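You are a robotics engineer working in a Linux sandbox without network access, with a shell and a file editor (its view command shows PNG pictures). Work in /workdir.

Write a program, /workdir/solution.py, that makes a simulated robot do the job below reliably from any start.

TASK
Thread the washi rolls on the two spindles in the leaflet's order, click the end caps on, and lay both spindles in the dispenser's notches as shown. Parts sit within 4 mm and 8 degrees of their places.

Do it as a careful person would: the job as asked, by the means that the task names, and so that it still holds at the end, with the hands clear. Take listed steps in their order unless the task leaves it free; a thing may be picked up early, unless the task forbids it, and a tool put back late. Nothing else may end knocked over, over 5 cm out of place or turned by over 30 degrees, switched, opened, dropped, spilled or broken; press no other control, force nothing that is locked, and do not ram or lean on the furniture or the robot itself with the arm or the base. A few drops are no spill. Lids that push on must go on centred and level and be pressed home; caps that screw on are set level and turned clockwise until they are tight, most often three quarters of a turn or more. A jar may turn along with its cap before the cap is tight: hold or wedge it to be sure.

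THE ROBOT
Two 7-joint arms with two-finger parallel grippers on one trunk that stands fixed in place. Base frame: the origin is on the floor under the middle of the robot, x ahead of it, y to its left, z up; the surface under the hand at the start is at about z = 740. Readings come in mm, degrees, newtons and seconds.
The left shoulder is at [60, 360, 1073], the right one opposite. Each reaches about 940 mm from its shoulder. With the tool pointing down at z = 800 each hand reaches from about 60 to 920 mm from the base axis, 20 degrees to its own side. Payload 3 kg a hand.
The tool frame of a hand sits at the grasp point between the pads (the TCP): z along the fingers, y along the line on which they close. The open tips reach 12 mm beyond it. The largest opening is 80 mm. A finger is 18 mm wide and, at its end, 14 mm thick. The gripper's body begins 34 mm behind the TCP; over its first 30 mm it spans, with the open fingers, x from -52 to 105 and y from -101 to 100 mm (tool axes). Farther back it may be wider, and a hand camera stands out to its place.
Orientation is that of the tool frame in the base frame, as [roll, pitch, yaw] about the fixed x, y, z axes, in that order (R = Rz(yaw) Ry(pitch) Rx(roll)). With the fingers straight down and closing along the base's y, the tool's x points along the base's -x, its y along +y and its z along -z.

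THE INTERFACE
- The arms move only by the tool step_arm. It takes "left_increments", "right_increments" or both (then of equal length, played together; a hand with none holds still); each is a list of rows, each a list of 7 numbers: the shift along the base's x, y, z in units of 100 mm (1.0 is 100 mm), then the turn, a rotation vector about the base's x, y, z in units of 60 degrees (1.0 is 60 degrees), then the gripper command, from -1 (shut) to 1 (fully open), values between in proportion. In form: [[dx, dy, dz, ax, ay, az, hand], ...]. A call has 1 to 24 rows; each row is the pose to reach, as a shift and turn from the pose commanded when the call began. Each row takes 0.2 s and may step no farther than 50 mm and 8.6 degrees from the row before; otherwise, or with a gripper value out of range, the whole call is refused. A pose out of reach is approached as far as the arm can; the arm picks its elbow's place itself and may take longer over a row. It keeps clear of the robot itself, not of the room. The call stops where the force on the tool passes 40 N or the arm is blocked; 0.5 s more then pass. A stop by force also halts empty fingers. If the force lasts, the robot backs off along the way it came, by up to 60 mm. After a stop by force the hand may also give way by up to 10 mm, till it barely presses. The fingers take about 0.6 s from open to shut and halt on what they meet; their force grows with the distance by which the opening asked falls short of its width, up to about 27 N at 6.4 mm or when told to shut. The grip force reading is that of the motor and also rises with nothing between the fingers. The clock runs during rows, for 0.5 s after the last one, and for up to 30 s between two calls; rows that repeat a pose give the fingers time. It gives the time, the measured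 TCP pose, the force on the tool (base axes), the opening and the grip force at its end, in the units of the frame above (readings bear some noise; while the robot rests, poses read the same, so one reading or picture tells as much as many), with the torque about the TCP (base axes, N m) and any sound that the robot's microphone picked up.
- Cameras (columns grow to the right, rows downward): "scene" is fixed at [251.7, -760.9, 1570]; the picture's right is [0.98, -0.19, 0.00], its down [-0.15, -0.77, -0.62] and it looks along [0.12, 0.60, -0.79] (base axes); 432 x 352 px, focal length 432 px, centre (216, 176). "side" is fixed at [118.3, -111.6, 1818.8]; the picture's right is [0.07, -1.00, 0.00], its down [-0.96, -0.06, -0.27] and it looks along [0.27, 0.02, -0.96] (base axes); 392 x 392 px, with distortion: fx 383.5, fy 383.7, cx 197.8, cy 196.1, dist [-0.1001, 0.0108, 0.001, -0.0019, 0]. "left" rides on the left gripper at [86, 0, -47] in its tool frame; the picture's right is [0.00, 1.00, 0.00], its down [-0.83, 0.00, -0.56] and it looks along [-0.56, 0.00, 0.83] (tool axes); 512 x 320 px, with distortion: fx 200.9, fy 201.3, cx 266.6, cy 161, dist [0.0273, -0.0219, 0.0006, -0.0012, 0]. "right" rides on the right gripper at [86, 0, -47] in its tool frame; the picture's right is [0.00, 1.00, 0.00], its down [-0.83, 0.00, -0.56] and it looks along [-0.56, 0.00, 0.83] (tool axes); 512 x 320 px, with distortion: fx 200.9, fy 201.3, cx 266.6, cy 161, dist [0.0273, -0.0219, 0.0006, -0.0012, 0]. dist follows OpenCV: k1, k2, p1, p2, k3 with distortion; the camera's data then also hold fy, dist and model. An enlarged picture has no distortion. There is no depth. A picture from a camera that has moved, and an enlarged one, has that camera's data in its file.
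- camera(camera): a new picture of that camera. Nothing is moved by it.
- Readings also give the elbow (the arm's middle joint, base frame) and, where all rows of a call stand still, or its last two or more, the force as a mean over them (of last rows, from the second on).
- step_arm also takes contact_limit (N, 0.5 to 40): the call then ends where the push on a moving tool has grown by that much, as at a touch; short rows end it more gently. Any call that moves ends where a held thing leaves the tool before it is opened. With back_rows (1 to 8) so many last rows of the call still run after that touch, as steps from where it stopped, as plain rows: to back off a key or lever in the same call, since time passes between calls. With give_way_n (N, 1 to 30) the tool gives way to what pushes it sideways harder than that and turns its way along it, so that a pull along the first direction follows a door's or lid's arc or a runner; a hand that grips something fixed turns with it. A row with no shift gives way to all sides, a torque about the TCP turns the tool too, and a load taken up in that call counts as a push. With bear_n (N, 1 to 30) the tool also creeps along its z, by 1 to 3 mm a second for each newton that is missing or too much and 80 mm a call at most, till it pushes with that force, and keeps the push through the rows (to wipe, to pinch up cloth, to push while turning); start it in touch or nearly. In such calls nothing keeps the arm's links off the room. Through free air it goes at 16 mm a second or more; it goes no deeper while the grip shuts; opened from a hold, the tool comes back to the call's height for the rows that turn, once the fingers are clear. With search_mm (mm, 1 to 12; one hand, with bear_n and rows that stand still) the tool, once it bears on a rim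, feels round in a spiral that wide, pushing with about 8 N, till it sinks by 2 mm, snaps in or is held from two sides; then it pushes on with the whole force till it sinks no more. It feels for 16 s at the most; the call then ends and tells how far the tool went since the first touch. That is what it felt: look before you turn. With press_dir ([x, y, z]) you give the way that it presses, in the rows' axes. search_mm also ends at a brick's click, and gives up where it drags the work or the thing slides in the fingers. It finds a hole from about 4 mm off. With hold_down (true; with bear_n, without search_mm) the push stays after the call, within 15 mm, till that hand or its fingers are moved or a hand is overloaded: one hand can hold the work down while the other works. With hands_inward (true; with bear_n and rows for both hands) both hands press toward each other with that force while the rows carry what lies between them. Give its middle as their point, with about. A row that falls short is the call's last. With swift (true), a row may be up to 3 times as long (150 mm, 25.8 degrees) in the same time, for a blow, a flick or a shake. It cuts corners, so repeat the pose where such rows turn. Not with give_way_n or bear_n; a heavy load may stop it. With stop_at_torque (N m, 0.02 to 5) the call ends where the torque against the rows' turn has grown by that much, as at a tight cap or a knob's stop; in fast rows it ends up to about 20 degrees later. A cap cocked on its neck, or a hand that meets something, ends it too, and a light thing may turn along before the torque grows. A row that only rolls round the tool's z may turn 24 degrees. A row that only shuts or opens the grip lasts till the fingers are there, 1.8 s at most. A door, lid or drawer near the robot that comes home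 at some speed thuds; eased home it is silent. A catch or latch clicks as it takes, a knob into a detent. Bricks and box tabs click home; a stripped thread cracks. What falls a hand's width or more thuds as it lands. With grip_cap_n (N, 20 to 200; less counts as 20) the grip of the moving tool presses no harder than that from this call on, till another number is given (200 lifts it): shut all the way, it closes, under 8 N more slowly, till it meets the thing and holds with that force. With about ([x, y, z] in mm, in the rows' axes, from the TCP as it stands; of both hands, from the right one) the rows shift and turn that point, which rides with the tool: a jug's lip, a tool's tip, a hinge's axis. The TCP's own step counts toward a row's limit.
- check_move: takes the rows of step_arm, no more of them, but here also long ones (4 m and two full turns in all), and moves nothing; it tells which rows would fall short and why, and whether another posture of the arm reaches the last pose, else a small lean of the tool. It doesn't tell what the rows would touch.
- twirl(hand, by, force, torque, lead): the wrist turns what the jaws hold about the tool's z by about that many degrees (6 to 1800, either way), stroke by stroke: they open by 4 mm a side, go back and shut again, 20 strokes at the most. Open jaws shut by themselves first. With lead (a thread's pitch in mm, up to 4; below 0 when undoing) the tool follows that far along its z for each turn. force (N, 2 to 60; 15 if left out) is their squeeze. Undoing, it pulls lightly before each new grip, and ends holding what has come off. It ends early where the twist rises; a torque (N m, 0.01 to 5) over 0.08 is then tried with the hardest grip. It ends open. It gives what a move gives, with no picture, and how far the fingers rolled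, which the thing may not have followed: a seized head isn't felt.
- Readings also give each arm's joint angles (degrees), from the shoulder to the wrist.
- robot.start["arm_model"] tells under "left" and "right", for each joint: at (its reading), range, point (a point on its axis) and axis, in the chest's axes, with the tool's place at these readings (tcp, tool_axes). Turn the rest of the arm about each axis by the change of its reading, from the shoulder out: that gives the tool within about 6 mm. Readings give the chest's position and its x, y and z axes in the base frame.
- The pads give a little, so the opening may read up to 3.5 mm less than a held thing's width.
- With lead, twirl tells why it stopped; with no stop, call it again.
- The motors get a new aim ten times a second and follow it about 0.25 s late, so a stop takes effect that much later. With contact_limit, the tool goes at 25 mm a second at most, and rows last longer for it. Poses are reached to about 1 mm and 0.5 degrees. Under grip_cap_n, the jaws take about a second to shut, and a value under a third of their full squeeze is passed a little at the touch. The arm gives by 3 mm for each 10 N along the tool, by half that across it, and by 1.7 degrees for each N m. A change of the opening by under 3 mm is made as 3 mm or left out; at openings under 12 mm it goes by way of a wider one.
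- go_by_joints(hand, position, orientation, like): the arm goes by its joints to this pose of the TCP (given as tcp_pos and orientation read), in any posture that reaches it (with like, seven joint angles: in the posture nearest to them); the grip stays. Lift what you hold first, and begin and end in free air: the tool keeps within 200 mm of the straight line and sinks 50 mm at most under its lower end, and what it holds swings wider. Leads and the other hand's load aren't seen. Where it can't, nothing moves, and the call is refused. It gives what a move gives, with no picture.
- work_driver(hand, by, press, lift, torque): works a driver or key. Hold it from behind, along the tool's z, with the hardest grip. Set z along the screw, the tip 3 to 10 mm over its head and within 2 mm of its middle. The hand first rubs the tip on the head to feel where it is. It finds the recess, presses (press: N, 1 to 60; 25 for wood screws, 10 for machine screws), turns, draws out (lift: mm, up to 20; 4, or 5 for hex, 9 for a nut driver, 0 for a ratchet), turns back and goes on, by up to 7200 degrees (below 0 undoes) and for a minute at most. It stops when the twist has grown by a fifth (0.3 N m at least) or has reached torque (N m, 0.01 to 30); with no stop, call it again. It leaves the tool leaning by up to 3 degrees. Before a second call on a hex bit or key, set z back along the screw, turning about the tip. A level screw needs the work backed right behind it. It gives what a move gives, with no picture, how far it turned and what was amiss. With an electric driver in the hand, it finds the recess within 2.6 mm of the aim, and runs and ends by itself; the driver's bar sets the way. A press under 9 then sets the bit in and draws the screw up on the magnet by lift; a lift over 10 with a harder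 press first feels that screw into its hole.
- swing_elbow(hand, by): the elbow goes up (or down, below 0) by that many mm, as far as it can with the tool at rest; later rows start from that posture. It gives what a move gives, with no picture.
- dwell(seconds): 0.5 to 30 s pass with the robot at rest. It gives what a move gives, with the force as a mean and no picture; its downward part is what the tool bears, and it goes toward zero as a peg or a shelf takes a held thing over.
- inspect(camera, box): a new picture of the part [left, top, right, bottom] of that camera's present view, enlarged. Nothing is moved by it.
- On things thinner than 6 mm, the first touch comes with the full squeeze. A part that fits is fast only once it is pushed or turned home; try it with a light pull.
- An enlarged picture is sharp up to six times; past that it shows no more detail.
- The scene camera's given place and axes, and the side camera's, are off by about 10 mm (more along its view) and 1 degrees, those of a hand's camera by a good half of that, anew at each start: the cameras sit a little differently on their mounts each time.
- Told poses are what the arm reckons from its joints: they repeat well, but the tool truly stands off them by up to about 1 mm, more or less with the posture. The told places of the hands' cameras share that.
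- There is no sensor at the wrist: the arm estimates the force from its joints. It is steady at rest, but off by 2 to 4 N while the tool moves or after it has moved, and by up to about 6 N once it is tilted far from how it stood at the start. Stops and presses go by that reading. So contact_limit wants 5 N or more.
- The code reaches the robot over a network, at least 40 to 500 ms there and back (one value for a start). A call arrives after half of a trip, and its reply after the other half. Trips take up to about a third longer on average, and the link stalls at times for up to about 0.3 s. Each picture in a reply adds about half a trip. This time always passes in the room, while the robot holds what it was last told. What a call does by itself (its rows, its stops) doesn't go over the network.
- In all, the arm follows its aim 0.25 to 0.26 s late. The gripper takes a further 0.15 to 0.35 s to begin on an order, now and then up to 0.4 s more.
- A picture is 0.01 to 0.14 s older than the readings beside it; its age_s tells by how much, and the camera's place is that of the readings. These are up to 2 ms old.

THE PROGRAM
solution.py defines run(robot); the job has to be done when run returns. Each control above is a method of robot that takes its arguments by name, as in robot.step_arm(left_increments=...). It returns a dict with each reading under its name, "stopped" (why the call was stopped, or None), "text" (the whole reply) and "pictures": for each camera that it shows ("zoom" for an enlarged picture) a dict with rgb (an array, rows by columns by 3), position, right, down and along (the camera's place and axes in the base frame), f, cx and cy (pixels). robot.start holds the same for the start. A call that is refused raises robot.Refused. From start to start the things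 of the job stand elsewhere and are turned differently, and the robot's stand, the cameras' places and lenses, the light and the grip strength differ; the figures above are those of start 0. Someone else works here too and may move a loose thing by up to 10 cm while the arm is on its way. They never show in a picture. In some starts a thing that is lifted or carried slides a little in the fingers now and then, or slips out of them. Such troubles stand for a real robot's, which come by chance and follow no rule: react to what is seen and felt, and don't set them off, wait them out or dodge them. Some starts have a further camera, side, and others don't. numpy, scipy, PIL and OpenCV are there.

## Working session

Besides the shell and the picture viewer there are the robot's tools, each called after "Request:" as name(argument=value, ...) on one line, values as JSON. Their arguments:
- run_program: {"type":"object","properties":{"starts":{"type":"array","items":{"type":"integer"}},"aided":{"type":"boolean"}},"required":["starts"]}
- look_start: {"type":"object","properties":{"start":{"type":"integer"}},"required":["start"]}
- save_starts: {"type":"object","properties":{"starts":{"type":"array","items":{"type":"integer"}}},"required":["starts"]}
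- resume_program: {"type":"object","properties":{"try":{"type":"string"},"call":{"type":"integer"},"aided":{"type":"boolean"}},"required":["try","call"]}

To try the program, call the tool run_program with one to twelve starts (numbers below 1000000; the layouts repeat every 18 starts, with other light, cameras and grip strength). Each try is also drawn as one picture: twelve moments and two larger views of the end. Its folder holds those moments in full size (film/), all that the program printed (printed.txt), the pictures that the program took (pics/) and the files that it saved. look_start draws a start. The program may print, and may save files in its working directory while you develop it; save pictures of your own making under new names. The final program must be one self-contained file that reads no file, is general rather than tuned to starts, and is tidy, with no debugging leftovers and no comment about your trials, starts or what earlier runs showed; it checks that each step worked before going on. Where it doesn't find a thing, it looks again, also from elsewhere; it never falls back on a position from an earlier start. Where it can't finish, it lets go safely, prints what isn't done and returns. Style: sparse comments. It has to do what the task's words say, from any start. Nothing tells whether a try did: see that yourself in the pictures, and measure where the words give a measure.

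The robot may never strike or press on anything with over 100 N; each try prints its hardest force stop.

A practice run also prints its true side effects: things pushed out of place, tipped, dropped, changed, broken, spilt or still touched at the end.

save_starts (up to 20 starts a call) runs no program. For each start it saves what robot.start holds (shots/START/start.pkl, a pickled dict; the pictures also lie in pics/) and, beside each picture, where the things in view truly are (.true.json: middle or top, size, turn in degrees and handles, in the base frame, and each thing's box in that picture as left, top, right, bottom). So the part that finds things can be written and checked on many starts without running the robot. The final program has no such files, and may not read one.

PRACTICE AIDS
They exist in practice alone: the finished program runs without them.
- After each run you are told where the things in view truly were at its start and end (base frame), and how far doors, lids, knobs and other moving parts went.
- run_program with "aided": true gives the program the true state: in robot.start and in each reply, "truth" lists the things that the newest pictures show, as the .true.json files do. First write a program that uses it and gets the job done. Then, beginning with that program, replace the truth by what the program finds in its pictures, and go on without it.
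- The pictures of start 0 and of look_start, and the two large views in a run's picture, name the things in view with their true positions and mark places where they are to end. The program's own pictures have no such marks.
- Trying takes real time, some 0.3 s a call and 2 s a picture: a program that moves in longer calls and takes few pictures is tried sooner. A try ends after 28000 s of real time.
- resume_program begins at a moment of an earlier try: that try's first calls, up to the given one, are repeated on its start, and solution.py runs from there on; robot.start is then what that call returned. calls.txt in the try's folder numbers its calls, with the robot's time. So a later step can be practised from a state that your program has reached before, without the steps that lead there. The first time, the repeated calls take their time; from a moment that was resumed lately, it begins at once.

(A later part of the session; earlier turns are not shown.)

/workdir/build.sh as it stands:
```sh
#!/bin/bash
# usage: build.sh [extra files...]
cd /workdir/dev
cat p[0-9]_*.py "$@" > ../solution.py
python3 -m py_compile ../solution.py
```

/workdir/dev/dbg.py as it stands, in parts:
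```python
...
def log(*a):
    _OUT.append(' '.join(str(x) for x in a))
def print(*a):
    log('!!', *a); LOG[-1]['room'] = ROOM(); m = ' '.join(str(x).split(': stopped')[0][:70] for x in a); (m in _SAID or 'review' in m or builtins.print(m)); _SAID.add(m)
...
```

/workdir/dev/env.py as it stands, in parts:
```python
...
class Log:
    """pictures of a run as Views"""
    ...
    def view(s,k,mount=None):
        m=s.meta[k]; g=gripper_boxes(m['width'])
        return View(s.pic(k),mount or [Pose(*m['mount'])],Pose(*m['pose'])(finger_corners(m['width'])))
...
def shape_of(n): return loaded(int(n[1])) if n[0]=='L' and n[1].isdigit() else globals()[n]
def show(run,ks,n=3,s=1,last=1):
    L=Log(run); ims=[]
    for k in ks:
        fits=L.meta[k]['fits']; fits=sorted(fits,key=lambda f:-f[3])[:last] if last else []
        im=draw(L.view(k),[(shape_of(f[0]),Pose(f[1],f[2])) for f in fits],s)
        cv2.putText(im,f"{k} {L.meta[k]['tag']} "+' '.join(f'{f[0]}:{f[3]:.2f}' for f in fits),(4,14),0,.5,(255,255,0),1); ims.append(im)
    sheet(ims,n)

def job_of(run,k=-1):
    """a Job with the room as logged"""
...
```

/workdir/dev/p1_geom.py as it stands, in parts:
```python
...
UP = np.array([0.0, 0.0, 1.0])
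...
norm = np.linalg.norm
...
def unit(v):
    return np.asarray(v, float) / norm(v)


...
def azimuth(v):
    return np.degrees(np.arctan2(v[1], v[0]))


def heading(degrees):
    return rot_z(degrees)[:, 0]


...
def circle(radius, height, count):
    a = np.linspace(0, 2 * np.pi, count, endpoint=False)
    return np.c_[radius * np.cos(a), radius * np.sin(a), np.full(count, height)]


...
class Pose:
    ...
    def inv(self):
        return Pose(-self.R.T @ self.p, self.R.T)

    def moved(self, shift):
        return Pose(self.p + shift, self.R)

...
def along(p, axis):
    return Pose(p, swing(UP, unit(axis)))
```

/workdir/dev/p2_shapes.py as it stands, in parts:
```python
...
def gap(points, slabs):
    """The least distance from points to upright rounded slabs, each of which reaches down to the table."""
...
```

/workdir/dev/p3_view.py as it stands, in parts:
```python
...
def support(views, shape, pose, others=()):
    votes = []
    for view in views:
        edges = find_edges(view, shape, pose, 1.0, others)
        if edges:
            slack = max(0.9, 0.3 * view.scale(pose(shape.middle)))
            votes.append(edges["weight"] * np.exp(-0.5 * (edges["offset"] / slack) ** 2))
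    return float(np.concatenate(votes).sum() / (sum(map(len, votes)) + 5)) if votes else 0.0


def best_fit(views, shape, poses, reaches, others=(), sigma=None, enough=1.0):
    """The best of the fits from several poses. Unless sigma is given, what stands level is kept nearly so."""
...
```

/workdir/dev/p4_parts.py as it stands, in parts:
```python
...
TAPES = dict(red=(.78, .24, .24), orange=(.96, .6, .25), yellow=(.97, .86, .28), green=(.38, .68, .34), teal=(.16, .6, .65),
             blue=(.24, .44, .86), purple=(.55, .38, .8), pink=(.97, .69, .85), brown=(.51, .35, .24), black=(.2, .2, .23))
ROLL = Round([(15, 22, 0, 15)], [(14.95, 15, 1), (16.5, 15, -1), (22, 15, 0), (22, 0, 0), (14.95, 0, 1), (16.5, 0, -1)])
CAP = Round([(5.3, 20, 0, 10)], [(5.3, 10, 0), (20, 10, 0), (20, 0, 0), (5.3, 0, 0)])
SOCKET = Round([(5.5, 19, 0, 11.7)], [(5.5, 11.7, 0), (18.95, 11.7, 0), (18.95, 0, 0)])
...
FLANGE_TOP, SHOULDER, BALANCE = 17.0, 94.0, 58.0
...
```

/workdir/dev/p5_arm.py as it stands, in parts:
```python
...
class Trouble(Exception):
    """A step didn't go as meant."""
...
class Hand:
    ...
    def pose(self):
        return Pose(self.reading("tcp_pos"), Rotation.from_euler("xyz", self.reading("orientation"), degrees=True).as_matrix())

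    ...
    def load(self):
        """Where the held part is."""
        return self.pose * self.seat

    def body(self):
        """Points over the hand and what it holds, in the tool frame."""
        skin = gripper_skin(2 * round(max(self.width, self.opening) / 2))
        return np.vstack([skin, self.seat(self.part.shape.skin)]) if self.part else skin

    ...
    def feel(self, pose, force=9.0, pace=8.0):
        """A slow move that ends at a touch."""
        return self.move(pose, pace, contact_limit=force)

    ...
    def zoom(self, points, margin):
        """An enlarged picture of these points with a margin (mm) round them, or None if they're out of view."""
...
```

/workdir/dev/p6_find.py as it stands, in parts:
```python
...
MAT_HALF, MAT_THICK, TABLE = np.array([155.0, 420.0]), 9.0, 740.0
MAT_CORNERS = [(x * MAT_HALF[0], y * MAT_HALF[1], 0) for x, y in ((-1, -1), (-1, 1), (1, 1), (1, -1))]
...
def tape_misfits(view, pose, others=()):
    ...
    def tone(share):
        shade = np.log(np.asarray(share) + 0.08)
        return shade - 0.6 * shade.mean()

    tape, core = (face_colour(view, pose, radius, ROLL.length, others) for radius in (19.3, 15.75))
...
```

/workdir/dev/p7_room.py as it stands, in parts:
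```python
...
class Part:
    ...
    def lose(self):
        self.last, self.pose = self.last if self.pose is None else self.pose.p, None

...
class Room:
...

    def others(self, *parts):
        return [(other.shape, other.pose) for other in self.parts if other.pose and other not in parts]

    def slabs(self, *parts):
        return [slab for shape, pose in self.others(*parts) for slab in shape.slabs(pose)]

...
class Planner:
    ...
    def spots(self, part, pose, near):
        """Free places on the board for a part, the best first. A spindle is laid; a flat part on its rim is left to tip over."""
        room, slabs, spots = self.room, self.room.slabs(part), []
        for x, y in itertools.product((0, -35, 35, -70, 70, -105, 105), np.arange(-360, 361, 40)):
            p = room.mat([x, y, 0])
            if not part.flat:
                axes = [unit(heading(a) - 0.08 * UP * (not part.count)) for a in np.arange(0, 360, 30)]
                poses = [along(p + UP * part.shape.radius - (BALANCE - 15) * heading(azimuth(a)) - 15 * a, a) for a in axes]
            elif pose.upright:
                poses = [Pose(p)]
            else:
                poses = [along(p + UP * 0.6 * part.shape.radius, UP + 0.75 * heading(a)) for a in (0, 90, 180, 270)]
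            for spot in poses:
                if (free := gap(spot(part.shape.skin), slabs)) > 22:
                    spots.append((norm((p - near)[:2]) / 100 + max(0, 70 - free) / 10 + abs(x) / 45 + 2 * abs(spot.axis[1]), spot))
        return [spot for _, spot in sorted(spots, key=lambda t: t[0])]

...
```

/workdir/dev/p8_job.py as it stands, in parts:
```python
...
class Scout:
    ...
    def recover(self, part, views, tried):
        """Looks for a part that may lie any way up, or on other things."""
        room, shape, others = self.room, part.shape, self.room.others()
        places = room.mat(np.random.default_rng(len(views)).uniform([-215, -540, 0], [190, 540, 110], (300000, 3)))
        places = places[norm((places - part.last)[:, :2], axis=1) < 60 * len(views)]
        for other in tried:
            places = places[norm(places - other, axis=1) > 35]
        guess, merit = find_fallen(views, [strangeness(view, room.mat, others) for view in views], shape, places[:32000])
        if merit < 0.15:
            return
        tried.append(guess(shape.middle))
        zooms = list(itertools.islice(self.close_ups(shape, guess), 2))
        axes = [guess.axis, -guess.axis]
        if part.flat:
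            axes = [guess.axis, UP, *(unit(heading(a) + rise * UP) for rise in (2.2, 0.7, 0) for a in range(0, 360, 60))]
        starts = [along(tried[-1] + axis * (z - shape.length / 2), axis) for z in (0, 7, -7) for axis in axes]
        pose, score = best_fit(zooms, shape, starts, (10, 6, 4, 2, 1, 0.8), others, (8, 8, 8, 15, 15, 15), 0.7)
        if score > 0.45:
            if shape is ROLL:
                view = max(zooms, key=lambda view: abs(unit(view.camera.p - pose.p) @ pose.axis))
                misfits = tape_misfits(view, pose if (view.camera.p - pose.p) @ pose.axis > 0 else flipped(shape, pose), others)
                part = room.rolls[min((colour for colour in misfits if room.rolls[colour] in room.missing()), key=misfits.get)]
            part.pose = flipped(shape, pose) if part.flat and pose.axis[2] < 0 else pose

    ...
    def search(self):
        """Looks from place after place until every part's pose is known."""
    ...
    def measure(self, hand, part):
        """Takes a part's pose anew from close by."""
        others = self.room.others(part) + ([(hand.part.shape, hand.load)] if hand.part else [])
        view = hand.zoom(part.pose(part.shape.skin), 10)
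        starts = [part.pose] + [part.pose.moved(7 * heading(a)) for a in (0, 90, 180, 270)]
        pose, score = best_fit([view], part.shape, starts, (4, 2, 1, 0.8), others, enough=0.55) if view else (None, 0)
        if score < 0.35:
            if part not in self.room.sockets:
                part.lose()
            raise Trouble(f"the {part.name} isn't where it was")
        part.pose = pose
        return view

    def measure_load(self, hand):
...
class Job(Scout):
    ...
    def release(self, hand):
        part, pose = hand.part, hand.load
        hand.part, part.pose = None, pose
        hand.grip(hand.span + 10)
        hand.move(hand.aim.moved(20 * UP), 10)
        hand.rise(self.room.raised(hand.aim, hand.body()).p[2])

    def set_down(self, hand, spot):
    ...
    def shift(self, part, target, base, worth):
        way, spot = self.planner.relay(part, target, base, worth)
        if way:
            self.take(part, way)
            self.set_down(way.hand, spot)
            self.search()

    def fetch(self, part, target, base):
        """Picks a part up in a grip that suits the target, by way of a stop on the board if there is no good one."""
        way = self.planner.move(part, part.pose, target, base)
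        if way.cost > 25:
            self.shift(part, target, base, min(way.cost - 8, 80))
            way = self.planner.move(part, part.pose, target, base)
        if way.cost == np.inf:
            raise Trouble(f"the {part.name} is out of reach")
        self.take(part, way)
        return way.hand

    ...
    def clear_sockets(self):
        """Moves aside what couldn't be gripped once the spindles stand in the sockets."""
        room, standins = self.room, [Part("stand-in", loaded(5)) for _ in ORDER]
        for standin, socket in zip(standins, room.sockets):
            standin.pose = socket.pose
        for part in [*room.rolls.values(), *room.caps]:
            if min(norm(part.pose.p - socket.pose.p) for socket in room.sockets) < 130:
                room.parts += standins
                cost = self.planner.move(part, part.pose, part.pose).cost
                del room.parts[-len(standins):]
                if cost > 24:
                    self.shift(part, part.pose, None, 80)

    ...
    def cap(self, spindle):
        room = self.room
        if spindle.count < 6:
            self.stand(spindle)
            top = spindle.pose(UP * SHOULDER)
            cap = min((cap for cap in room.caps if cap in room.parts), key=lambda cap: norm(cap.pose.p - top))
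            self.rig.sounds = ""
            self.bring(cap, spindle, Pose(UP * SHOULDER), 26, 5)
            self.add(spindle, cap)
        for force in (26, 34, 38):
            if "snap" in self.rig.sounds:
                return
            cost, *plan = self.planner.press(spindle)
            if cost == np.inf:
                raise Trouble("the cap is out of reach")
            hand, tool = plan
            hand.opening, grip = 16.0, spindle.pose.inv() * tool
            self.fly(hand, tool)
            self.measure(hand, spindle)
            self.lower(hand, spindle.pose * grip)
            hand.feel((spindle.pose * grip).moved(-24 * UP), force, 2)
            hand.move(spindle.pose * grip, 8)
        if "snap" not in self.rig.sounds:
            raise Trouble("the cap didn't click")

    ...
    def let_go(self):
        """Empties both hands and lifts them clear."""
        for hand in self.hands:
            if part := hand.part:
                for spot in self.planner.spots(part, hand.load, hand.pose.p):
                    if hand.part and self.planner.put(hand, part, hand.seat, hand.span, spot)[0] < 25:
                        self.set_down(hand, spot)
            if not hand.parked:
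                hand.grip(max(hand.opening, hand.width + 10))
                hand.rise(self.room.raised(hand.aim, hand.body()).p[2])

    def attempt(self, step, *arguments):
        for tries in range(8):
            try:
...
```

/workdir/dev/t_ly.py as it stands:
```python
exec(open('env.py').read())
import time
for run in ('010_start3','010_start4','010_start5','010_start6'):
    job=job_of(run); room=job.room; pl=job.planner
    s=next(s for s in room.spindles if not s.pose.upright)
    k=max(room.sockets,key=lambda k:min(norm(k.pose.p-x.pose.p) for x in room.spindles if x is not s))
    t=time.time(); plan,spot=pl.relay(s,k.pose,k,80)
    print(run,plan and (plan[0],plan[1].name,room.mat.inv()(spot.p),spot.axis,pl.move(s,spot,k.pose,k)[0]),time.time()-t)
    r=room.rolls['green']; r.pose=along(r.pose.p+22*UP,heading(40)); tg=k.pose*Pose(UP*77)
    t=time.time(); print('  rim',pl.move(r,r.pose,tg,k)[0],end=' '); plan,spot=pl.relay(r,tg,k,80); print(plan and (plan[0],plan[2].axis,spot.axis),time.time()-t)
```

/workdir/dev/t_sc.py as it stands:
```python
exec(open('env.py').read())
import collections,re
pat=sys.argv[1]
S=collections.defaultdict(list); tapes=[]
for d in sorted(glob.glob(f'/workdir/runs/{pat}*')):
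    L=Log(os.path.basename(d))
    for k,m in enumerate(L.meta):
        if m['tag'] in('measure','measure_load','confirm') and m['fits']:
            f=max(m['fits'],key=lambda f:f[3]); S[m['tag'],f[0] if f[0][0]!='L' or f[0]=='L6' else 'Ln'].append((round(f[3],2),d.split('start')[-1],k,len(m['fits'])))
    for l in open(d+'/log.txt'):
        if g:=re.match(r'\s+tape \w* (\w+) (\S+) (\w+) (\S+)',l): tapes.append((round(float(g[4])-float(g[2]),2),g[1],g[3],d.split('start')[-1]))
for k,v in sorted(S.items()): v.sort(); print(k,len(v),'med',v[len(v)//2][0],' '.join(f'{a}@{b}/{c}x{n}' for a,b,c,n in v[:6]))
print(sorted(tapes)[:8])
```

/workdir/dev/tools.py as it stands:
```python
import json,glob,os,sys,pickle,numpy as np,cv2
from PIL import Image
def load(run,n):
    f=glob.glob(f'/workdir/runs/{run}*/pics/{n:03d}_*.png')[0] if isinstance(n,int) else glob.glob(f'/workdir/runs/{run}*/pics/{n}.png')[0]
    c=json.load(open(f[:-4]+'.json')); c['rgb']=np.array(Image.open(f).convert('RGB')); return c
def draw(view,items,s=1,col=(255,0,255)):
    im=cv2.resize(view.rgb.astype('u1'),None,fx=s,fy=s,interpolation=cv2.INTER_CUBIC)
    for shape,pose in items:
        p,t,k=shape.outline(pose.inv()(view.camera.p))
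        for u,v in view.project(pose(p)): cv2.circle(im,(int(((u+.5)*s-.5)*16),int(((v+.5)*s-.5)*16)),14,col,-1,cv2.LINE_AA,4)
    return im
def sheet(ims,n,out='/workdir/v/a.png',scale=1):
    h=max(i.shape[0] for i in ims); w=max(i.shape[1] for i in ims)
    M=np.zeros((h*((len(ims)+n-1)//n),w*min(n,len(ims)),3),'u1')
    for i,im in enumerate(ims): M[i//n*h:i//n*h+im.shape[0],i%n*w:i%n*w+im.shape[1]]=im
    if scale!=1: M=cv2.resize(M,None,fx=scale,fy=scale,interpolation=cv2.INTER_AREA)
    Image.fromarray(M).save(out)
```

```bash
cd /workdir/dev; cat > t_col3.py <<'E'
exec(open('env.py').read())
D=pickle.load(open('tapes.pkl','rb'))
def mis(tape,core,share,sg=0.06,ss=0.08,sr=0.03):
    gain,sheen=(a.reshape(-1,1) for a in np.meshgrid(np.arange(0.85,1.5,0.025),np.arange(-0.2,0.25,0.02)))
    model=np.minimum(gain*core*(np.array(share)+sheen*(1-np.array(share))),255)
    free=(core.max()>250)&(gain>1)
    return np.sqrt((((model-tape)/core/sr)**2).sum(1)+(((gain-1)/np.where(free,0.25,sg))**2+(sheen/ss)**2)[:,0]).min()
T=dict(TAPES)
for it in range(2):
    out=[]
    for c,v in D.items():
        for x in v:
            m={n:mis(x[5],x[6],s) for n,s in T.items()}; o=sorted(m,key=m.get)
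            oth=min((m[n],n) for n in m if n!=c)
            out.append((round(oth[0]-m[c],2),c,round(m[c],2),oth[1],x[0],x[5],x[6]))
    out.sort(key=lambda t:t[0])
    for o in out[:10]: print(*o)
    print('worst own',sorted([(o[2],o[1]) for o in out])[-5:])
    T={c:np.median([x[5]/x[6] for x in v if 150<x[6].max()<250],0).round(2) for c,v in D.items()}; print(T)
E
python3 t_col3.py
```

```text
0.57 yellow 1.63 orange 009_start3 [254.8 239.1 100.1] [255.  254.9 244.3]
0.76 yellow 1.58 orange 010_start3 [254.6 241.3 100.7] [255.  255.  246.5]
1.02 yellow 1.51 orange 011_start3 [254.8 244.1 101.7] [255.  255.  248.5]
1.58 yellow 1.03 orange 009_start1 [254.5 241.3  92. ] [254.9 255.  248.2]
2.35 orange 1.35 yellow 009_start1 [254.9 196.3  96.4] [255.  255.  253.1]
2.75 pink 2.49 purple 009_start1 [246.  207.3 227.5] [247.7 254.7 255. ]
2.76 pink 2.19 purple 011_start3 [255. 219. 240.] [255.  254.8 254.6]
2.8 pink 2.24 purple 009_start3 [254.8 212.9 233. ] [255.  254.5 254. ]
2.91 orange 2.21 yellow 011_start8 [221.6 166.2  91.4] [224.3 235.2 239.3]
3.75 pink 1.92 purple 010_start3 [254.6 204.3 224. ] [255.  251.4 247.5]
worst own [(np.float64(2.29), 'orange'), (np.float64(2.42), 'pink'), (np.float64(2.45), 'purple'), (np.float64(2.49), 'pink'), (np.float64(2.59), 'yellow')]
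{'yellow': array([0.99, 0.88, 0.33]), 'red': array([0.8 , 0.28, 0.27]), 'purple': array([0.55, 0.39, 0.82]), 'blue': array([0.25, 0.44, 0.86]), 'teal': array([0.18, 0.61, 0.65]), 'black': array([0.22, 0.23, 0.26]), 'green': array([0.42, 0.69, 0.38]), 'brown': array([0.54, 0.37, 0.26]), 'pink': array([0.98, 0.7 , 0.86]), 'orange': array([0.97, 0.59, 0.24])}
1.29 yellow 1.04 orange 009_start3 [254.8 239.1 100.1] [255.  254.9 244.3]
1.55 yellow 0.92 orange 010_start3 [254.6 241.3 100.7] [255.  255.  246.5]
1.78 yellow 0.9 orange 011_start3 [254.8 244.1 101.7] [255.  255.  248.5]
2.03 orange 1.43 yellow 009_start1 [254.9 196.3  96.4] [255.  255.  253.1]
2.37 yellow 0.41 orange 009_start1 [254.5 241.3  92. ] [254.9 255.  248.2]
2.49 orange 2.41 yellow 011_start8 [221.6 166.2  91.4] [224.3 235.2 239.3]
2.59 pink 2.16 purple 011_start3 [255. 219. 240.] [255.  254.8 254.6]
2.72 pink 2.45 purple 009_start1 [246.  207.3 227.5] [247.7 254.7 255. ]
2.73 pink 2.18 purple 009_start3 [254.8 212.9 233. ] [255.  254.5 254. ]
3.76 pink 1.85 purple 010_start3 [254.6 204.3 224. ] [255.  251.4 247.5]
worst own [(np.float64(2.41), 'orange'), (np.float64(2.41), 'yellow'), (np.float64(2.45), 'pink'), (np.float64(2.51), 'yellow'), (np.float64(2.7), 'purple')]
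{'yellow': array([0.99, 0.88, 0.33]), 'red': array([0.8 , 0.28, 0.27]), 'purple': array([0.55, 0.39, 0.82]), 'blue': array([0.25, 0.44, 0.86]), 'teal': array([0.18, 0.61, 0.65]), 'black': array([0.22, 0.23, 0.26]), 'green': array([0.42, 0.69, 0.38]), 'brown': array([0.54, 0.37, 0.26]), 'pink': array([0.98, 0.7 , 0.86]), 'orange': array([0.97, 0.59, 0.24])}
```

```bash
cd /workdir/dev; cat > t_col3.py <<'E'
exec(open('env.py').read())
D=pickle.load(open('tapes.pkl','rb'))
T={'red':(.8,.27,.26),'orange':(.97,.59,.24),'yellow':(.99,.88,.32),'green':(.41,.69,.37),'teal':(.17,.61,.65),'blue':(.25,.44,.86),'purple':(.55,.39,.82),'pink':(.98,.7,.86),'brown':(.54,.36,.25),'black':(.22,.23,.26)}
def mis(tape,core,share,sg,ss,sr=0.03):
    share=np.array(share); off=(tape/core-share)
    A=np.stack([share*sg,(1-share)*ss],1); C=A@A.T+np.eye(3)*sr**2
    return np.sqrt(off@np.linalg.solve(C,off))
for sg,ss in((.03,.05),(.05,.1),(.08,.1),(.05,.2),(.1,.2),(.05,.3)):
    out=[]
    for c,v in D.items():
        for x in v:
            m={n:mis(x[5],x[6],s,sg,ss) for n,s in T.items()}; o=sorted(m,key=m.get)
            oth=min((m[n],n) for n in m if n!=c)
            out.append((round(oth[0]-m[c],2),c,round(m[c],2),oth[1]))
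    out.sort(key=lambda t:t[0])
    print(sg,ss,' '.join(f'{a}:{b}/{c}/{d}' for a,b,c,d in out[:6]),'worst',max(o[2] for o in out))
E
python3 t_col3.py
```

```text
0.03 0.05 -0.86:orange/4.61/yellow 1.93:orange/3.42/yellow 2.08:brown/3.86/red 2.28:brown/3.75/red 2.92:orange/2.81/yellow 3.24:brown/2.98/red worst 4.61
0.05 0.1 0.12:orange/3.37/yellow 1.92:brown/3.06/red 2.12:brown/2.85/red 2.87:orange/2.12/yellow 2.88:brown/2.28/red 3.73:orange/1.73/yellow worst 3.37
0.08 0.1 0.15:orange/3.27/yellow 1.32:brown/2.57/orange 1.61:brown/2.39/orange 2.37:brown/1.92/orange 2.76:orange/2.07/yellow 2.93:brown/1.61/orange worst 3.27
0.05 0.2 0.54:orange/2.89/yellow 1.8:brown/2.93/red 2.01:brown/2.66/red 2.5:pink/2.22/red 2.68:pink/1.89/red 2.72:pink/1.68/red worst 2.93
0.1 0.2 0.56:orange/2.77/yellow 0.86:brown/2.23/orange 1.13:brown/2.03/orange 1.78:brown/1.64/orange 2.26:brown/1.28/orange 2.52:pink/2.16/red worst 2.77
0.05 0.3 0.63:orange/2.78/yellow 1.78:brown/2.9/red 1.91:pink/1.61/red 1.99:brown/2.62/red 2.02:pink/1.3/red 2.04:pink/1.39/red worst 2.9
```

```bash
cd /workdir/dev; cat > t_col3.py <<'E'
exec(open('env.py').read())
D=pickle.load(open('tapes.pkl','rb'))
T={'red':(.8,.26,.25),'orange':(.97,.6,.25),'yellow':(.99,.89,.32),'green':(.41,.69,.37),'teal':(.17,.61,.65),'blue':(.25,.44,.86),'purple':(.55,.39,.82),'pink':(.98,.72,.87),'brown':(.55,.36,.25),'black':(.22,.23,.26)}
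for e,w,u in((.1,1,0),(.05,1,0),(.05,.7,0),(.1,.5,0),(.05,.7,.5),(.05,.5,.5),(.1,.7,.7)):
    def tone(s):
        s=np.array(s); return np.r_[(s-s.min())/(np.ptp(s)+e),w*s.max(),u*np.ptp(s)]
    out=[]
    for c,v in D.items():
        for x in v:
            m={n:norm(tone(x[5]/(x[6]+1))-tone(s)) for n,s in T.items()}; o=sorted(m,key=m.get)
            oth=min((m[n],n) for n in m if n!=c)
            out.append((round(m[c]/oth[0],2),c,round(m[c],2),oth[1]))
    out.sort(key=lambda t:-t[0])
    print(e,w,u,' '.join(f'{a}:{b}/{c}/{d}' for a,b,c,d in out[:7]),'worst',max(o[2] for o in out))
E
python3 t_col3.py
```

```text
0.1 1 0 0.59:orange/0.12/yellow 0.49:brown/0.15/orange 0.46:brown/0.15/orange 0.4:pink/0.16/red 0.35:pink/0.15/red 0.34:brown/0.12/red 0.33:pink/0.16/red worst 0.25
0.05 1 0 0.62:orange/0.13/yellow 0.49:brown/0.15/orange 0.47:brown/0.14/orange 0.44:black/0.35/brown 0.44:black/0.36/brown 0.39:black/0.34/brown 0.37:pink/0.15/red worst 0.36
0.05 0.7 0 0.61:orange/0.13/yellow 0.49:brown/0.11/orange 0.46:brown/0.11/orange 0.44:black/0.35/brown 0.44:black/0.35/brown 0.4:black/0.33/brown 0.4:brown/0.1/orange worst 0.35
0.1 0.5 0 0.58:orange/0.12/yellow 0.49:brown/0.09/orange 0.44:pink/0.16/red 0.43:brown/0.09/orange 0.38:brown/0.09/orange 0.38:pink/0.15/red 0.35:pink/0.16/red worst 0.23
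0.05 0.7 0.5 0.65:orange/0.14/yellow 0.44:black/0.35/brown 0.43:black/0.35/brown 0.42:brown/0.12/orange 0.39:black/0.33/brown 0.38:brown/0.11/orange 0.37:pink/0.16/red worst 0.35
0.05 0.5 0.5 0.65:orange/0.14/yellow 0.44:black/0.35/brown 0.44:black/0.35/brown 0.4:black/0.32/purple 0.39:brown/0.1/orange 0.38:black/0.27/purple 0.38:pink/0.16/red worst 0.35
0.1 0.7 0.7 0.68:orange/0.14/yellow 0.38:brown/0.13/orange 0.37:pink/0.17/red 0.34:yellow/0.1/orange 0.34:brown/0.12/red 0.34:pink/0.17/red 0.33:pink/0.18/red worst 0.24
```

```bash
cd /workdir/dev; python3 - <<'E'
import re
p='p6_find.py'; s=open(p).read()
s=s.replace('''        shade = np.log(np.asarray(share) + 0.08)
        return shade - 0.6 * shade.mean()
''','''        return np.r_[np.subtract(share, min(share)) / (np.ptp(share) + 0.1), 0.8 * max(share)]
''')
open(p,'w').write(s)
p='p4_parts.py'; s=open(p).read()
a=s.index('TAPES ='); b=s.index('ROLL =')
s=s[:a]+'''TAPES = dict(red=(.8, .26, .25), orange=(.97, .61, .25), yellow=(.99, .89, .32), green=(.41, .69, .37), teal=(.17, .61, .65),
             blue=(.25, .44, .86), purple=(.55, .39, .82), pink=(.98, .72, .87), brown=(.55, .36, .25), black=(.22, .23, .26))
'''+s[b:]
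open(p,'w').write(s)
E
python3 t_sc.py 011; grep -n "SOCKET" ../runs/011_start5/log.txt | head -30 | cut -c1-150
```

```text
('confirm', 'CAP') 14 med 0.83 0.66@7/132x1 0.7@8/122x1 0.75@4/119x1 0.77@3/132x1 0.77@9/119x1 0.78@6/121x1
('confirm', 'L6') 21 med 0.79 0.67@7/224x1 0.71@6/205x1 0.71@6/206x1 0.72@4/203x1 0.74@4/189x1 0.74@4/204x1
('confirm', 'ROLL') 72 med 0.83 0.12@7/137x1 0.15@7/138x1 0.67@7/149x1 0.72@7/167x1 0.73@4/101x1 0.75@7/118x1
('confirm', 'SPINDLE') 16 med 0.74 0.3@5/61x1 0.31@5/60x1 0.61@4/56x1 0.66@7/73x1 0.67@10/70x1 0.68@7/64x1
('measure', 'CAP') 30 med 0.9 0.81@7/121x1 0.81@7/126x1 0.85@4/113x1 0.85@7/125x1 0.87@7/188x1 0.88@4/167x1
('measure', 'DISPENSER') 44 med 0.81 0.67@4/200x1 0.69@4/186x1 0.7@6/202x1 0.72@7/220x1 0.75@6/200x1 0.75@7/218x1
('measure', 'L6') 70 med 0.73 0.4@7/195x5 0.41@8/178x5 0.45@4/175x5 0.48@7/133x5 0.48@9/175x5 0.5@10/180x5
('measure', 'Ln') 140 med 0.66 0.48@7/114x5 0.48@7/190x5 0.49@7/192x5 0.52@7/154x5 0.53@10/159x5 0.53@7/156x5
('measure', 'ROLL') 150 med 0.86 0.02@3/103x5 0.03@7/136x5 0.03@8/75x5 0.67@4/95x1 0.73@4/104x1 0.73@7/103x1
('measure', 'SOCKET') 33 med 0.58 0.35@10/63x5 0.35@5/59x5 0.4@10/68x5 0.41@5/56x5 0.42@10/66x5 0.42@4/54x5
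('measure', 'SPINDLE') 65 med 0.72 0.6@7/80x1 0.61@4/49x1 0.62@4/50x1 0.62@7/58x1 0.63@4/70x1 0.63@4/72x1
('measure_load', 'CAP') 42 med 0.82 0.74@7/193x1 0.75@4/173x1 0.76@10/121x1 0.76@8/119x1 0.77@10/123x1 0.77@3/186x1
('measure_load', 'L6') 59 med 0.66 0.36@10/188x25 0.5@4/193x25 0.51@3/214x25 0.52@3/210x25 0.55@4/183x25 0.56@3/215x25
('measure_load', 'ROLL') 212 med 0.79 0.57@4/146x25 0.63@9/78x1 0.65@7/106x1 0.66@10/149x1 0.66@7/86x1 0.66@7/95x1
('measure_load', 'SPINDLE') 49 med 0.72 0.54@4/53x25 0.54@4/55x25 0.61@5/55x1 0.61@5/57x1 0.62@5/58x1 0.63@4/51x1
[(0.05, 'orange', 'yellow', '8'), (0.08, 'orange', 'yellow', '8'), (0.08, 'purple', 'pink', '3'), (0.1, 'orange', 'yellow', '6'), (0.1, 'yellow', 'orange', '8'), (0.11, 'yellow', 'orange', '7'), (0.12, 'orange', 'yellow', '10'), (0.12, 'orange', 'yellow', '3')]
102:      fit identify pic29 SOCKET [451.   35.6 748.8] ax[ 0.1 -0.3 57.3] d[ 0.7 -2.4 -0.2] s=0.66
104:      fit identify pic30 SOCKET [450.6 265.4 749. ] ax[-0.2  0.  57.3] d[-0.4 -0.6 -0.1] s=0.73
109:      fit identify pic33 SOCKET [392.4 120.2 749.1] ax[ 0.1 -0.  57.3] d[ 0.8  1.4 -0. ] s=0.19
117:      fit identify pic37 SOCKET [393.2 118.4 749.1] ax[ 0.1 -0.  57.3] d[ 0.1  1.2 -0. ] s=0.17
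119:      fit identify pic38 SOCKET [531.3 256.1 749.2] ax[-0.1 -0.2 57.3] d[ 0.7 -4.1  0.1] s=0.26
129:      fit identify pic43 SOCKET [388.7 119.4 749.1] ax[-0.  -0.  57.3] d[-1.3 -0.8  0.1] s=0.16
132:      fit identify pic45 SOCKET [359.7  45.7 749.1] ax[ 0.  -0.  57.3] d[-0.6 -1.   0. ] s=0.18
164:      fit measure pic54 SOCKET [450.5 265.  748.6] ax[ 0.   0.  57.3] d[-0.1 -0.3 -0.3] s=0.62
167:      fit measure pic56 SOCKET [450.2 264.9 748.7] ax[ 0.   0.1 57.3] d[-0.4 -0.2  0. ] s=0.37
168:      fit measure pic56 SOCKET [460.2 263.9 748.7] ax[ 0.1  0.  57.3] d[ 2.7 -1.2  0. ] s=0.41
169:      fit measure pic56 SOCKET [450.5 272.2 748.6] ax[ 0.   0.1 57.3] d[-0.1  0.1 -0. ] s=0.07
170:      fit measure pic56 SOCKET [445.7 264.6 748.7] ax[ 0.1  0.1 57.3] d[ 2.2 -0.4  0.1] s=0.16
171:      fit measure pic56 SOCKET [450.3 257.8 748.6] ax[ 0.   0.1 57.3] d[-0.3 -0.2 -0. ] s=0.05
177:      fit measure pic59 SOCKET [462.8 263.4 748.7] ax[ 0.1  0.1 57.3] d[ 2.7 -0.5  0.1] s=0.12
178:      fit measure pic59 SOCKET [470.5 262.7 748.7] ax[ 0.1  0.  57.3] d[ 3.3 -1.1  0. ] s=0.34
179:      fit measure pic59 SOCKET [460.4 272.3 748.7] ax[ 0.1 -0.  57.3] d[0.2 1.5 0. ] s=0.16
180:      fit measure pic59 SOCKET [450.2 265.1 748.6] ax[ 0.1  0.2 57.3] d[-3.   1.2 -0.1] s=0.35
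181:      fit measure pic59 SOCKET [460.2 255.9 748.7] ax[ 0.   0.1 57.3] d[ 0. -1. -0.] s=0.07
242:      fit identify pic78 SOCKET [721.5  32.7 740.1] ax[ 0.1 -0.  57.3] d[ 1.6  0.2 -0. ] s=0.31
```

```bash
cd /workdir/dev; python3 - <<'E'
exec(open('env.py').read())
ims=[]
for run,ks in (('011_start5',[54,56]),('011_start10',[63,188]),('011_start7',[195,114])):
    L=Log(run)
    for k in ks:
        fits=sorted(L.meta[k]['fits'],key=lambda f:-f[3])[:1]
        im=draw(L.view(k),[(shape_of(f[0]),Pose(f[1],f[2])) for f in fits],1)
        cv2.putText(im,f"{run} {k} {L.meta[k]['tag']} "+' '.join(f'{f[0]}:{f[3]:.2f}' for f in fits),(4,14),0,.5,(255,255,0),1); ims.append(im)
sheet(ims,3)
E
```

```text
(no output)
```

View /workdir/v/a.png

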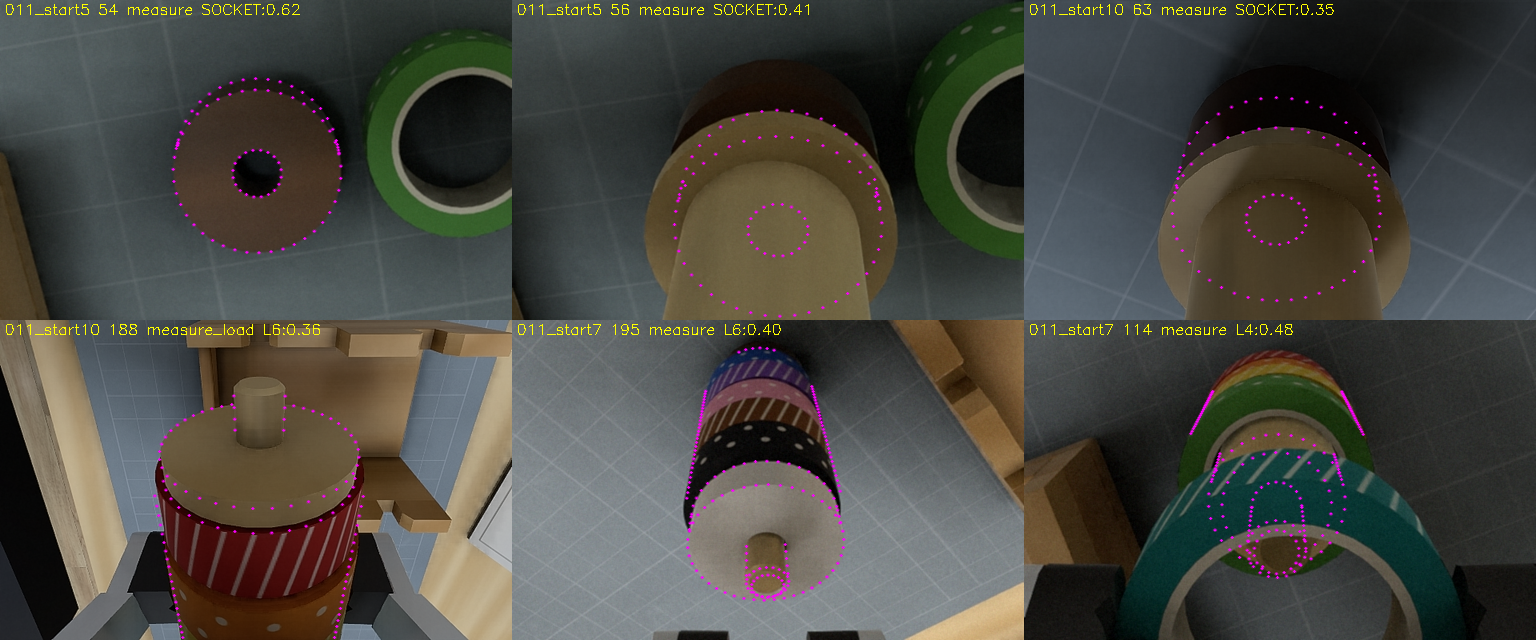

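```bash
cd /workdir/runs; for f in 0*/log.txt; do case $f in 010*) continue;; esac; if grep -q "left the" $f; then echo == $f; grep -n -B4 -A1 "left the tool" $f | cut -c1-210 | head -24; fi; done
```

```text
== 009_start1/log.txt
198-      fit measure pic61 SPINDLE [ 578.5 -365.2  748.9] ax[ 0.1 -0.  57.3] d[ 0.1 -0.2 -0.1] s=0.81
199-   #119 r t153 [579.1, -365.2, 835.3] [180, 0, -180] Fz1.3 w42.1 J[-6, 19, 5, 133, -3, 27, 2]  
200-   #120 r t155 [579.2, -365.2, 835.5] [180, 0, -180] Fz1.4 w26.9 J[-6, 19, 5, 133, -3, 27, 2]  
201-   #121 r t156 [578.7, -365.1, 854.9] [180, 0, -180] Fz0.9 w26.9 J[-6, 16, 5, 133, -3, 30, 1]  
202:   #122 r t158 [578.4, -365.6, 965.7] [180, 0, -180] Fz0.2 w0.0 J[-7, 3, 6, 131, 0, 45, 0] stopped in row 5 (right hand): the held thing left the tool 
203-!! the spindle left the fingers
--
384-      tape  teal 0.07 blue 0.49 tape[19.9 85.1 80. ] core[140.7 141.1 122. ] at[610.5 177.1 748.9]
385-   #264 l t352 [610.4, 176.8, 763.3] [180, 0, -170] Fz2.1 w57.7 J[14, 36, 4, 118, -5, 25, 32]  
386-   #265 l t354 [610.4, 176.9, 763.3] [180, 0, -170] Fz2.1 w42.9 J[14, 35, 4, 118, -5, 25, 32]  
387-   #266 l t356 [610.7, 177.0, 782.9] [180, 0, -170] Fz-0.6 w42.9 J[13, 33, 4, 119, -5, 27, 32]  
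388:   #267 l t358 [610.9, 177.0, 896.8] [180, 0, -170] Fz0.4 w32.0 J[12, 19, 5, 120, -3, 40, 30] stopped in row 5 (left hand): the held thing left the tool {'heard': 'thud'}
389:!! the left hand stopped while rising: stopped in row 5 (left hand): the held thing left the tool; the commanded pose is now the measured one
390-> set_down left
== 011_start7/log.txt
397-   #250 l t311 [646.3, 431.1, 765.8] [176, -4, -170] Fz1.9 w53.5 J[-5, 37, 0, 112, -6, 34, 8]  
398-   #251 l t313 [646.2, 431.1, 765.7] [176, -4, -170] Fz1.7 w38.8 J[-5, 37, 0, 112, -6, 34, 8]  
399-   #252 l t314 [646.2, 431.3, 785.0] [176, -4, -170] Fz-0.3 w38.8 J[-5, 35, 0, 113, -6, 36, 8]  
400-   #253 l t316 [646.0, 431.2, 908.7] [176, -4, -170] Fz-1.3 w38.8 J[-6, 21, 0, 114, -4, 49, 6]  
401:   #254 l t318 [567.6, 312.4, 904.9] [177, 6, 140] Fz0.2 w28.8 J[-7, 7, 12, 140, 0, 26, -35] stopped in row 7 (left hand): the held thing left the tool 
402-!! the cap left the fingers
```

```bash
cd /workdir/dev; cat >> env.py <<'E'

def plot_room(room,sc=0.9,extra=()):
    im=np.full((int(460*sc),int(1000*sc),3),60,np.uint8); inv=room.mat.inv()
    px=lambda P:(np.c_[500-inv(P)[:,1],230-inv(P)[:,0]]*sc).astype(np.int32)
    cv2.fillConvexPoly(im,px(room.mat(MAT_CORNERS)),(100,120,140))
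    for p in sorted(room.parts,key=lambda p:p.pose.p[2] if p.pose else 0):
        if p.pose:
            c=tuple(int(255*v) for v in TAPES[p.name.split()[0]]) if p.shape is ROLL else (240,240,240) if p.shape is CAP else (90,50,20) if p.shape is SOCKET else (220,180,120)
            for piece in p.shape.pieces:
                h=cv2.convexHull(px(p.pose(piece))); cv2.fillConvexPoly(im,h,c); cv2.polylines(im,[h],True,(0,0,0))
    for P in extra:
        for q in px(P): cv2.circle(im,tuple(q),0,(255,0,255))
    return im
E
python3 - <<'E'
exec(open('env.py').read())
sheet([plot_room(job_of(r).room,.75) for r in ('010_start3','010_start4','010_start5','010_start6')],2)
E
python3 t_ly.py
```

```text
010_start3 None 3.1335020065307617
  rim inf None 6.042230129241943
010_start4 None 2.8140854835510254
  rim inf (np.float64(4.217836096306037), array([ 0.38,  0.32, -0.87]), array([-0.6,  0. ,  0.8])) 0.5282511711120605
010_start5 (np.float64(9.61617794611796), 'left', array([-92.95, 360.07,  21.2 ]), array([ 1.  ,  0.  , -0.08]), np.float64(10.896985236587124)) 10.829434633255005
  rim inf (np.float64(10.112149377757422), array([-0.13, -0.11, -0.98]), array([-0.6,  0. ,  0.8])) 6.1179492473602295
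010_start6 (np.float64(1.8710686087735815), 'right', array([-127.95, -199.91,   21.2 ]), array([ 1.  ,  0.  , -0.08]), np.float64(9.852126714464179)) 6.096258640289307
  rim inf (np.float64(3.851383553272928), array([-0., -0., -1.]), array([-0. , -0.6,  0.8])) 1.9244511127471924
```

View /workdir/v/a.png

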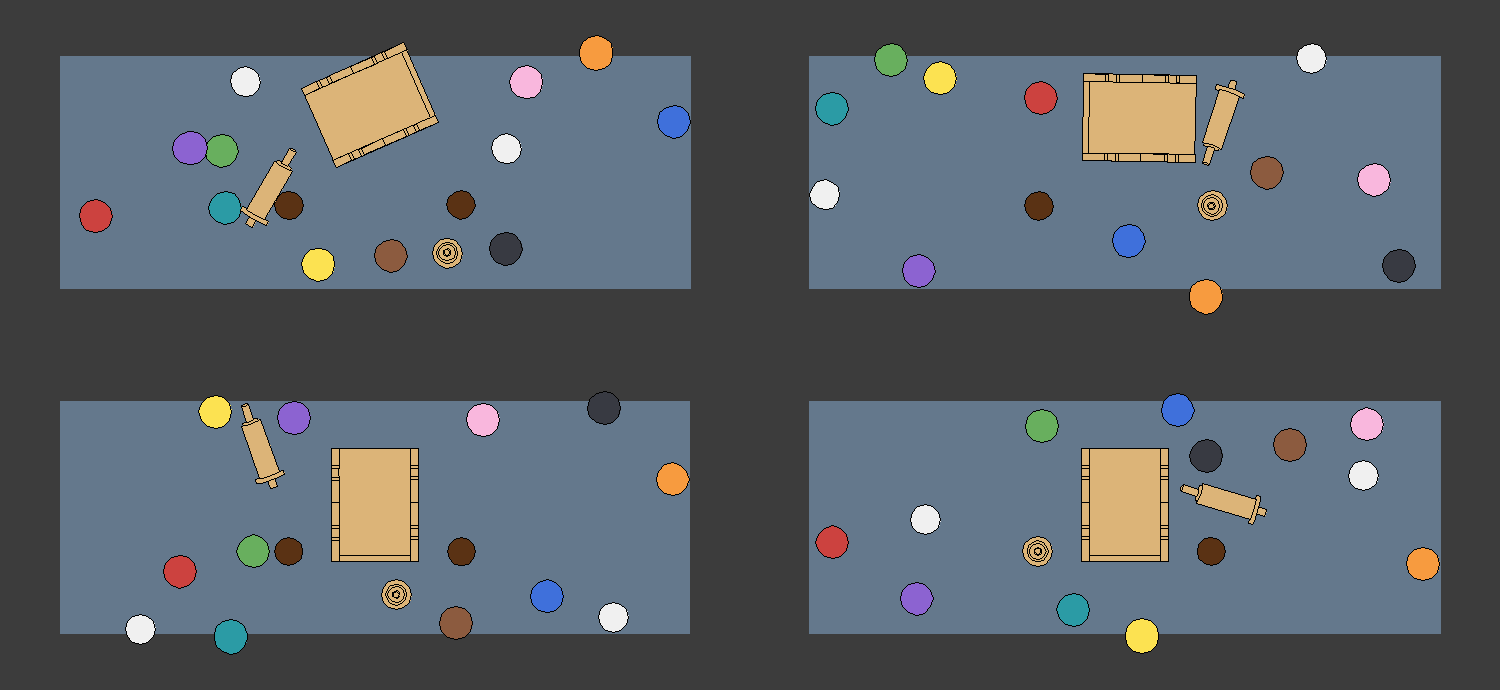

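```bash
cd /workdir/dev; python3 - <<'E'
def sub(p,a,b):
    s=open(p).read(); assert s.count(a)==1,(p,a,s.count(a)); open(p,'w').write(s.replace(a,b))
sub('p8_job.py','''        view = hand.zoom(part.pose(part.shape.skin), 10)
        starts = [part.pose] + [part.pose.moved(7 * heading(a)) for a in (0, 90, 180, 270)]
        pose, score = best_fit([view], part.shape, starts, (4, 2, 1, 0.8), others, enough=0.55) if view else (None, 0)
        if score < 0.35:
            if part not in self.room.sockets:
                part.lose()
            raise Trouble(f"the {part.name} isn't where it was")
        part.pose = pose
        return view
''','''        view, reaches = hand.zoom(part.pose(part.shape.skin), 10), (4, 2, 1, 0.8)
        pose, score = best_fit([view], part.shape, [part.pose], reaches, others) if view else (None, 0)
        if part in self.room.sockets:
            part.pose = pose if score > 0.5 and norm(pose.p - part.pose.p) < 4 else part.pose
            return view
        if view and score < 0.55:
            shifted = best_fit([view], part.shape, [part.pose.moved(7 * heading(a)) for a in (0, 90, 180, 270)], reaches, others)
            pose, score = shifted if shifted[1] > max(0.5, score + 0.05) else (pose, score)
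        if score < 0.28:
            part.lose()
            raise Trouble(f"the {part.name} isn't where it was")
        part.pose = pose
        return view
''')
sub('p8_job.py','''        if score < 0.35:
            raise Trouble(f"the {hand.part.name} can't''','''        if score < 0.3:
            raise Trouble(f"the {hand.part.name} can't''')
sub('p3_view.py','(sum(map(len, votes)) + 5))','max(sum(map(len, votes)) + 5, 40))')
sub('p8_job.py','''        axes = [guess.axis, -guess.axis]
''','''        axes = [guess.axis, -guess.axis, UP]
''')
sub('p7_room.py','''            if not part.flat:
                axes = [unit(heading(a) - 0.08 * UP * (not part.count)) for a in np.arange(0, 360, 30)]
                poses = [along(p + UP * part.shape.radius - (BALANCE - 15) * heading(azimuth(a)) - 15 * a, a) for a in axes]
            elif pose.upright:
                poses = [Pose(p)]
            else:
''','''            if pose.upright and not part.count:
                poses = [Pose(p)]
            elif not part.flat:
                axes = [unit(heading(a) - 0.08 * UP * (not part.count)) for a in np.arange(0, 360, 30)]
                poses = [along(p + UP * part.shape.radius - (BALANCE - 15) * heading(azimuth(a)) - 15 * a, a) for a in axes]
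            else:
''')
sub('p7_room.py','''"""Free places on the board for a part, the best first. A spindle is laid; a flat part on its rim is left to tip over."""''',
'''"""Free places on the board for a part, the best first. A flat part on its rim is leant so that it tips over."""''')
sub('p8_job.py','''                        self.set_down(hand, spot)
            if not hand.parked:
''','''                        self.set_down(hand, spot)
            if hand.part:
                hand.feel(hand.aim.moved(UP * (TABLE - hand.pose(hand.body())[:, 2].min())), 6)
                self.release(hand)
                part.lose()
            if not hand.parked:
''')
sub('p8_job.py','''            self.set_down(way.hand, spot)
            self.search()
''','''            self.set_down(way.hand, spot)
            self.search()
        return way

    def make_room(self, part):
        """Moves aside the nearest loose thing that is in the fingers' way."""
        room = self.room
        gaps = {other: gap(part.pose(part.shape.skin), other.shape.slabs(other.pose)) for other in room.loose() if other is not part}
        return any(gaps[other] < 35 and self.shift(other, other.pose, None, 80) for other in sorted(gaps, key=gaps.get))
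''')
sub('p8_job.py','''        if way.cost == np.inf:
            raise Trouble(f"the {part.name} is out of reach")
''','''        if way.cost == np.inf:
            self.make_room(part)
            raise Trouble(f"the {part.name} is out of reach")
''')
sub('p8_job.py','''for part in [*room.rolls.values(), *room.caps]:
            if min(''','''for part in room.loose():
            if min(''')
sub('p7_room.py','''    def others(self, *parts):
''','''    def loose(self):
        return [part for part in (*self.rolls.values(), *self.caps) if part in self.parts]

    def others(self, *parts):
''')
sub('p8_job.py','''min((cap for cap in room.caps if cap in room.parts), key''','''min((cap for cap in room.loose() if cap.shape is CAP), key''')
E
cd ..; ./build.sh dbg.py
```

```text
(no output)
```

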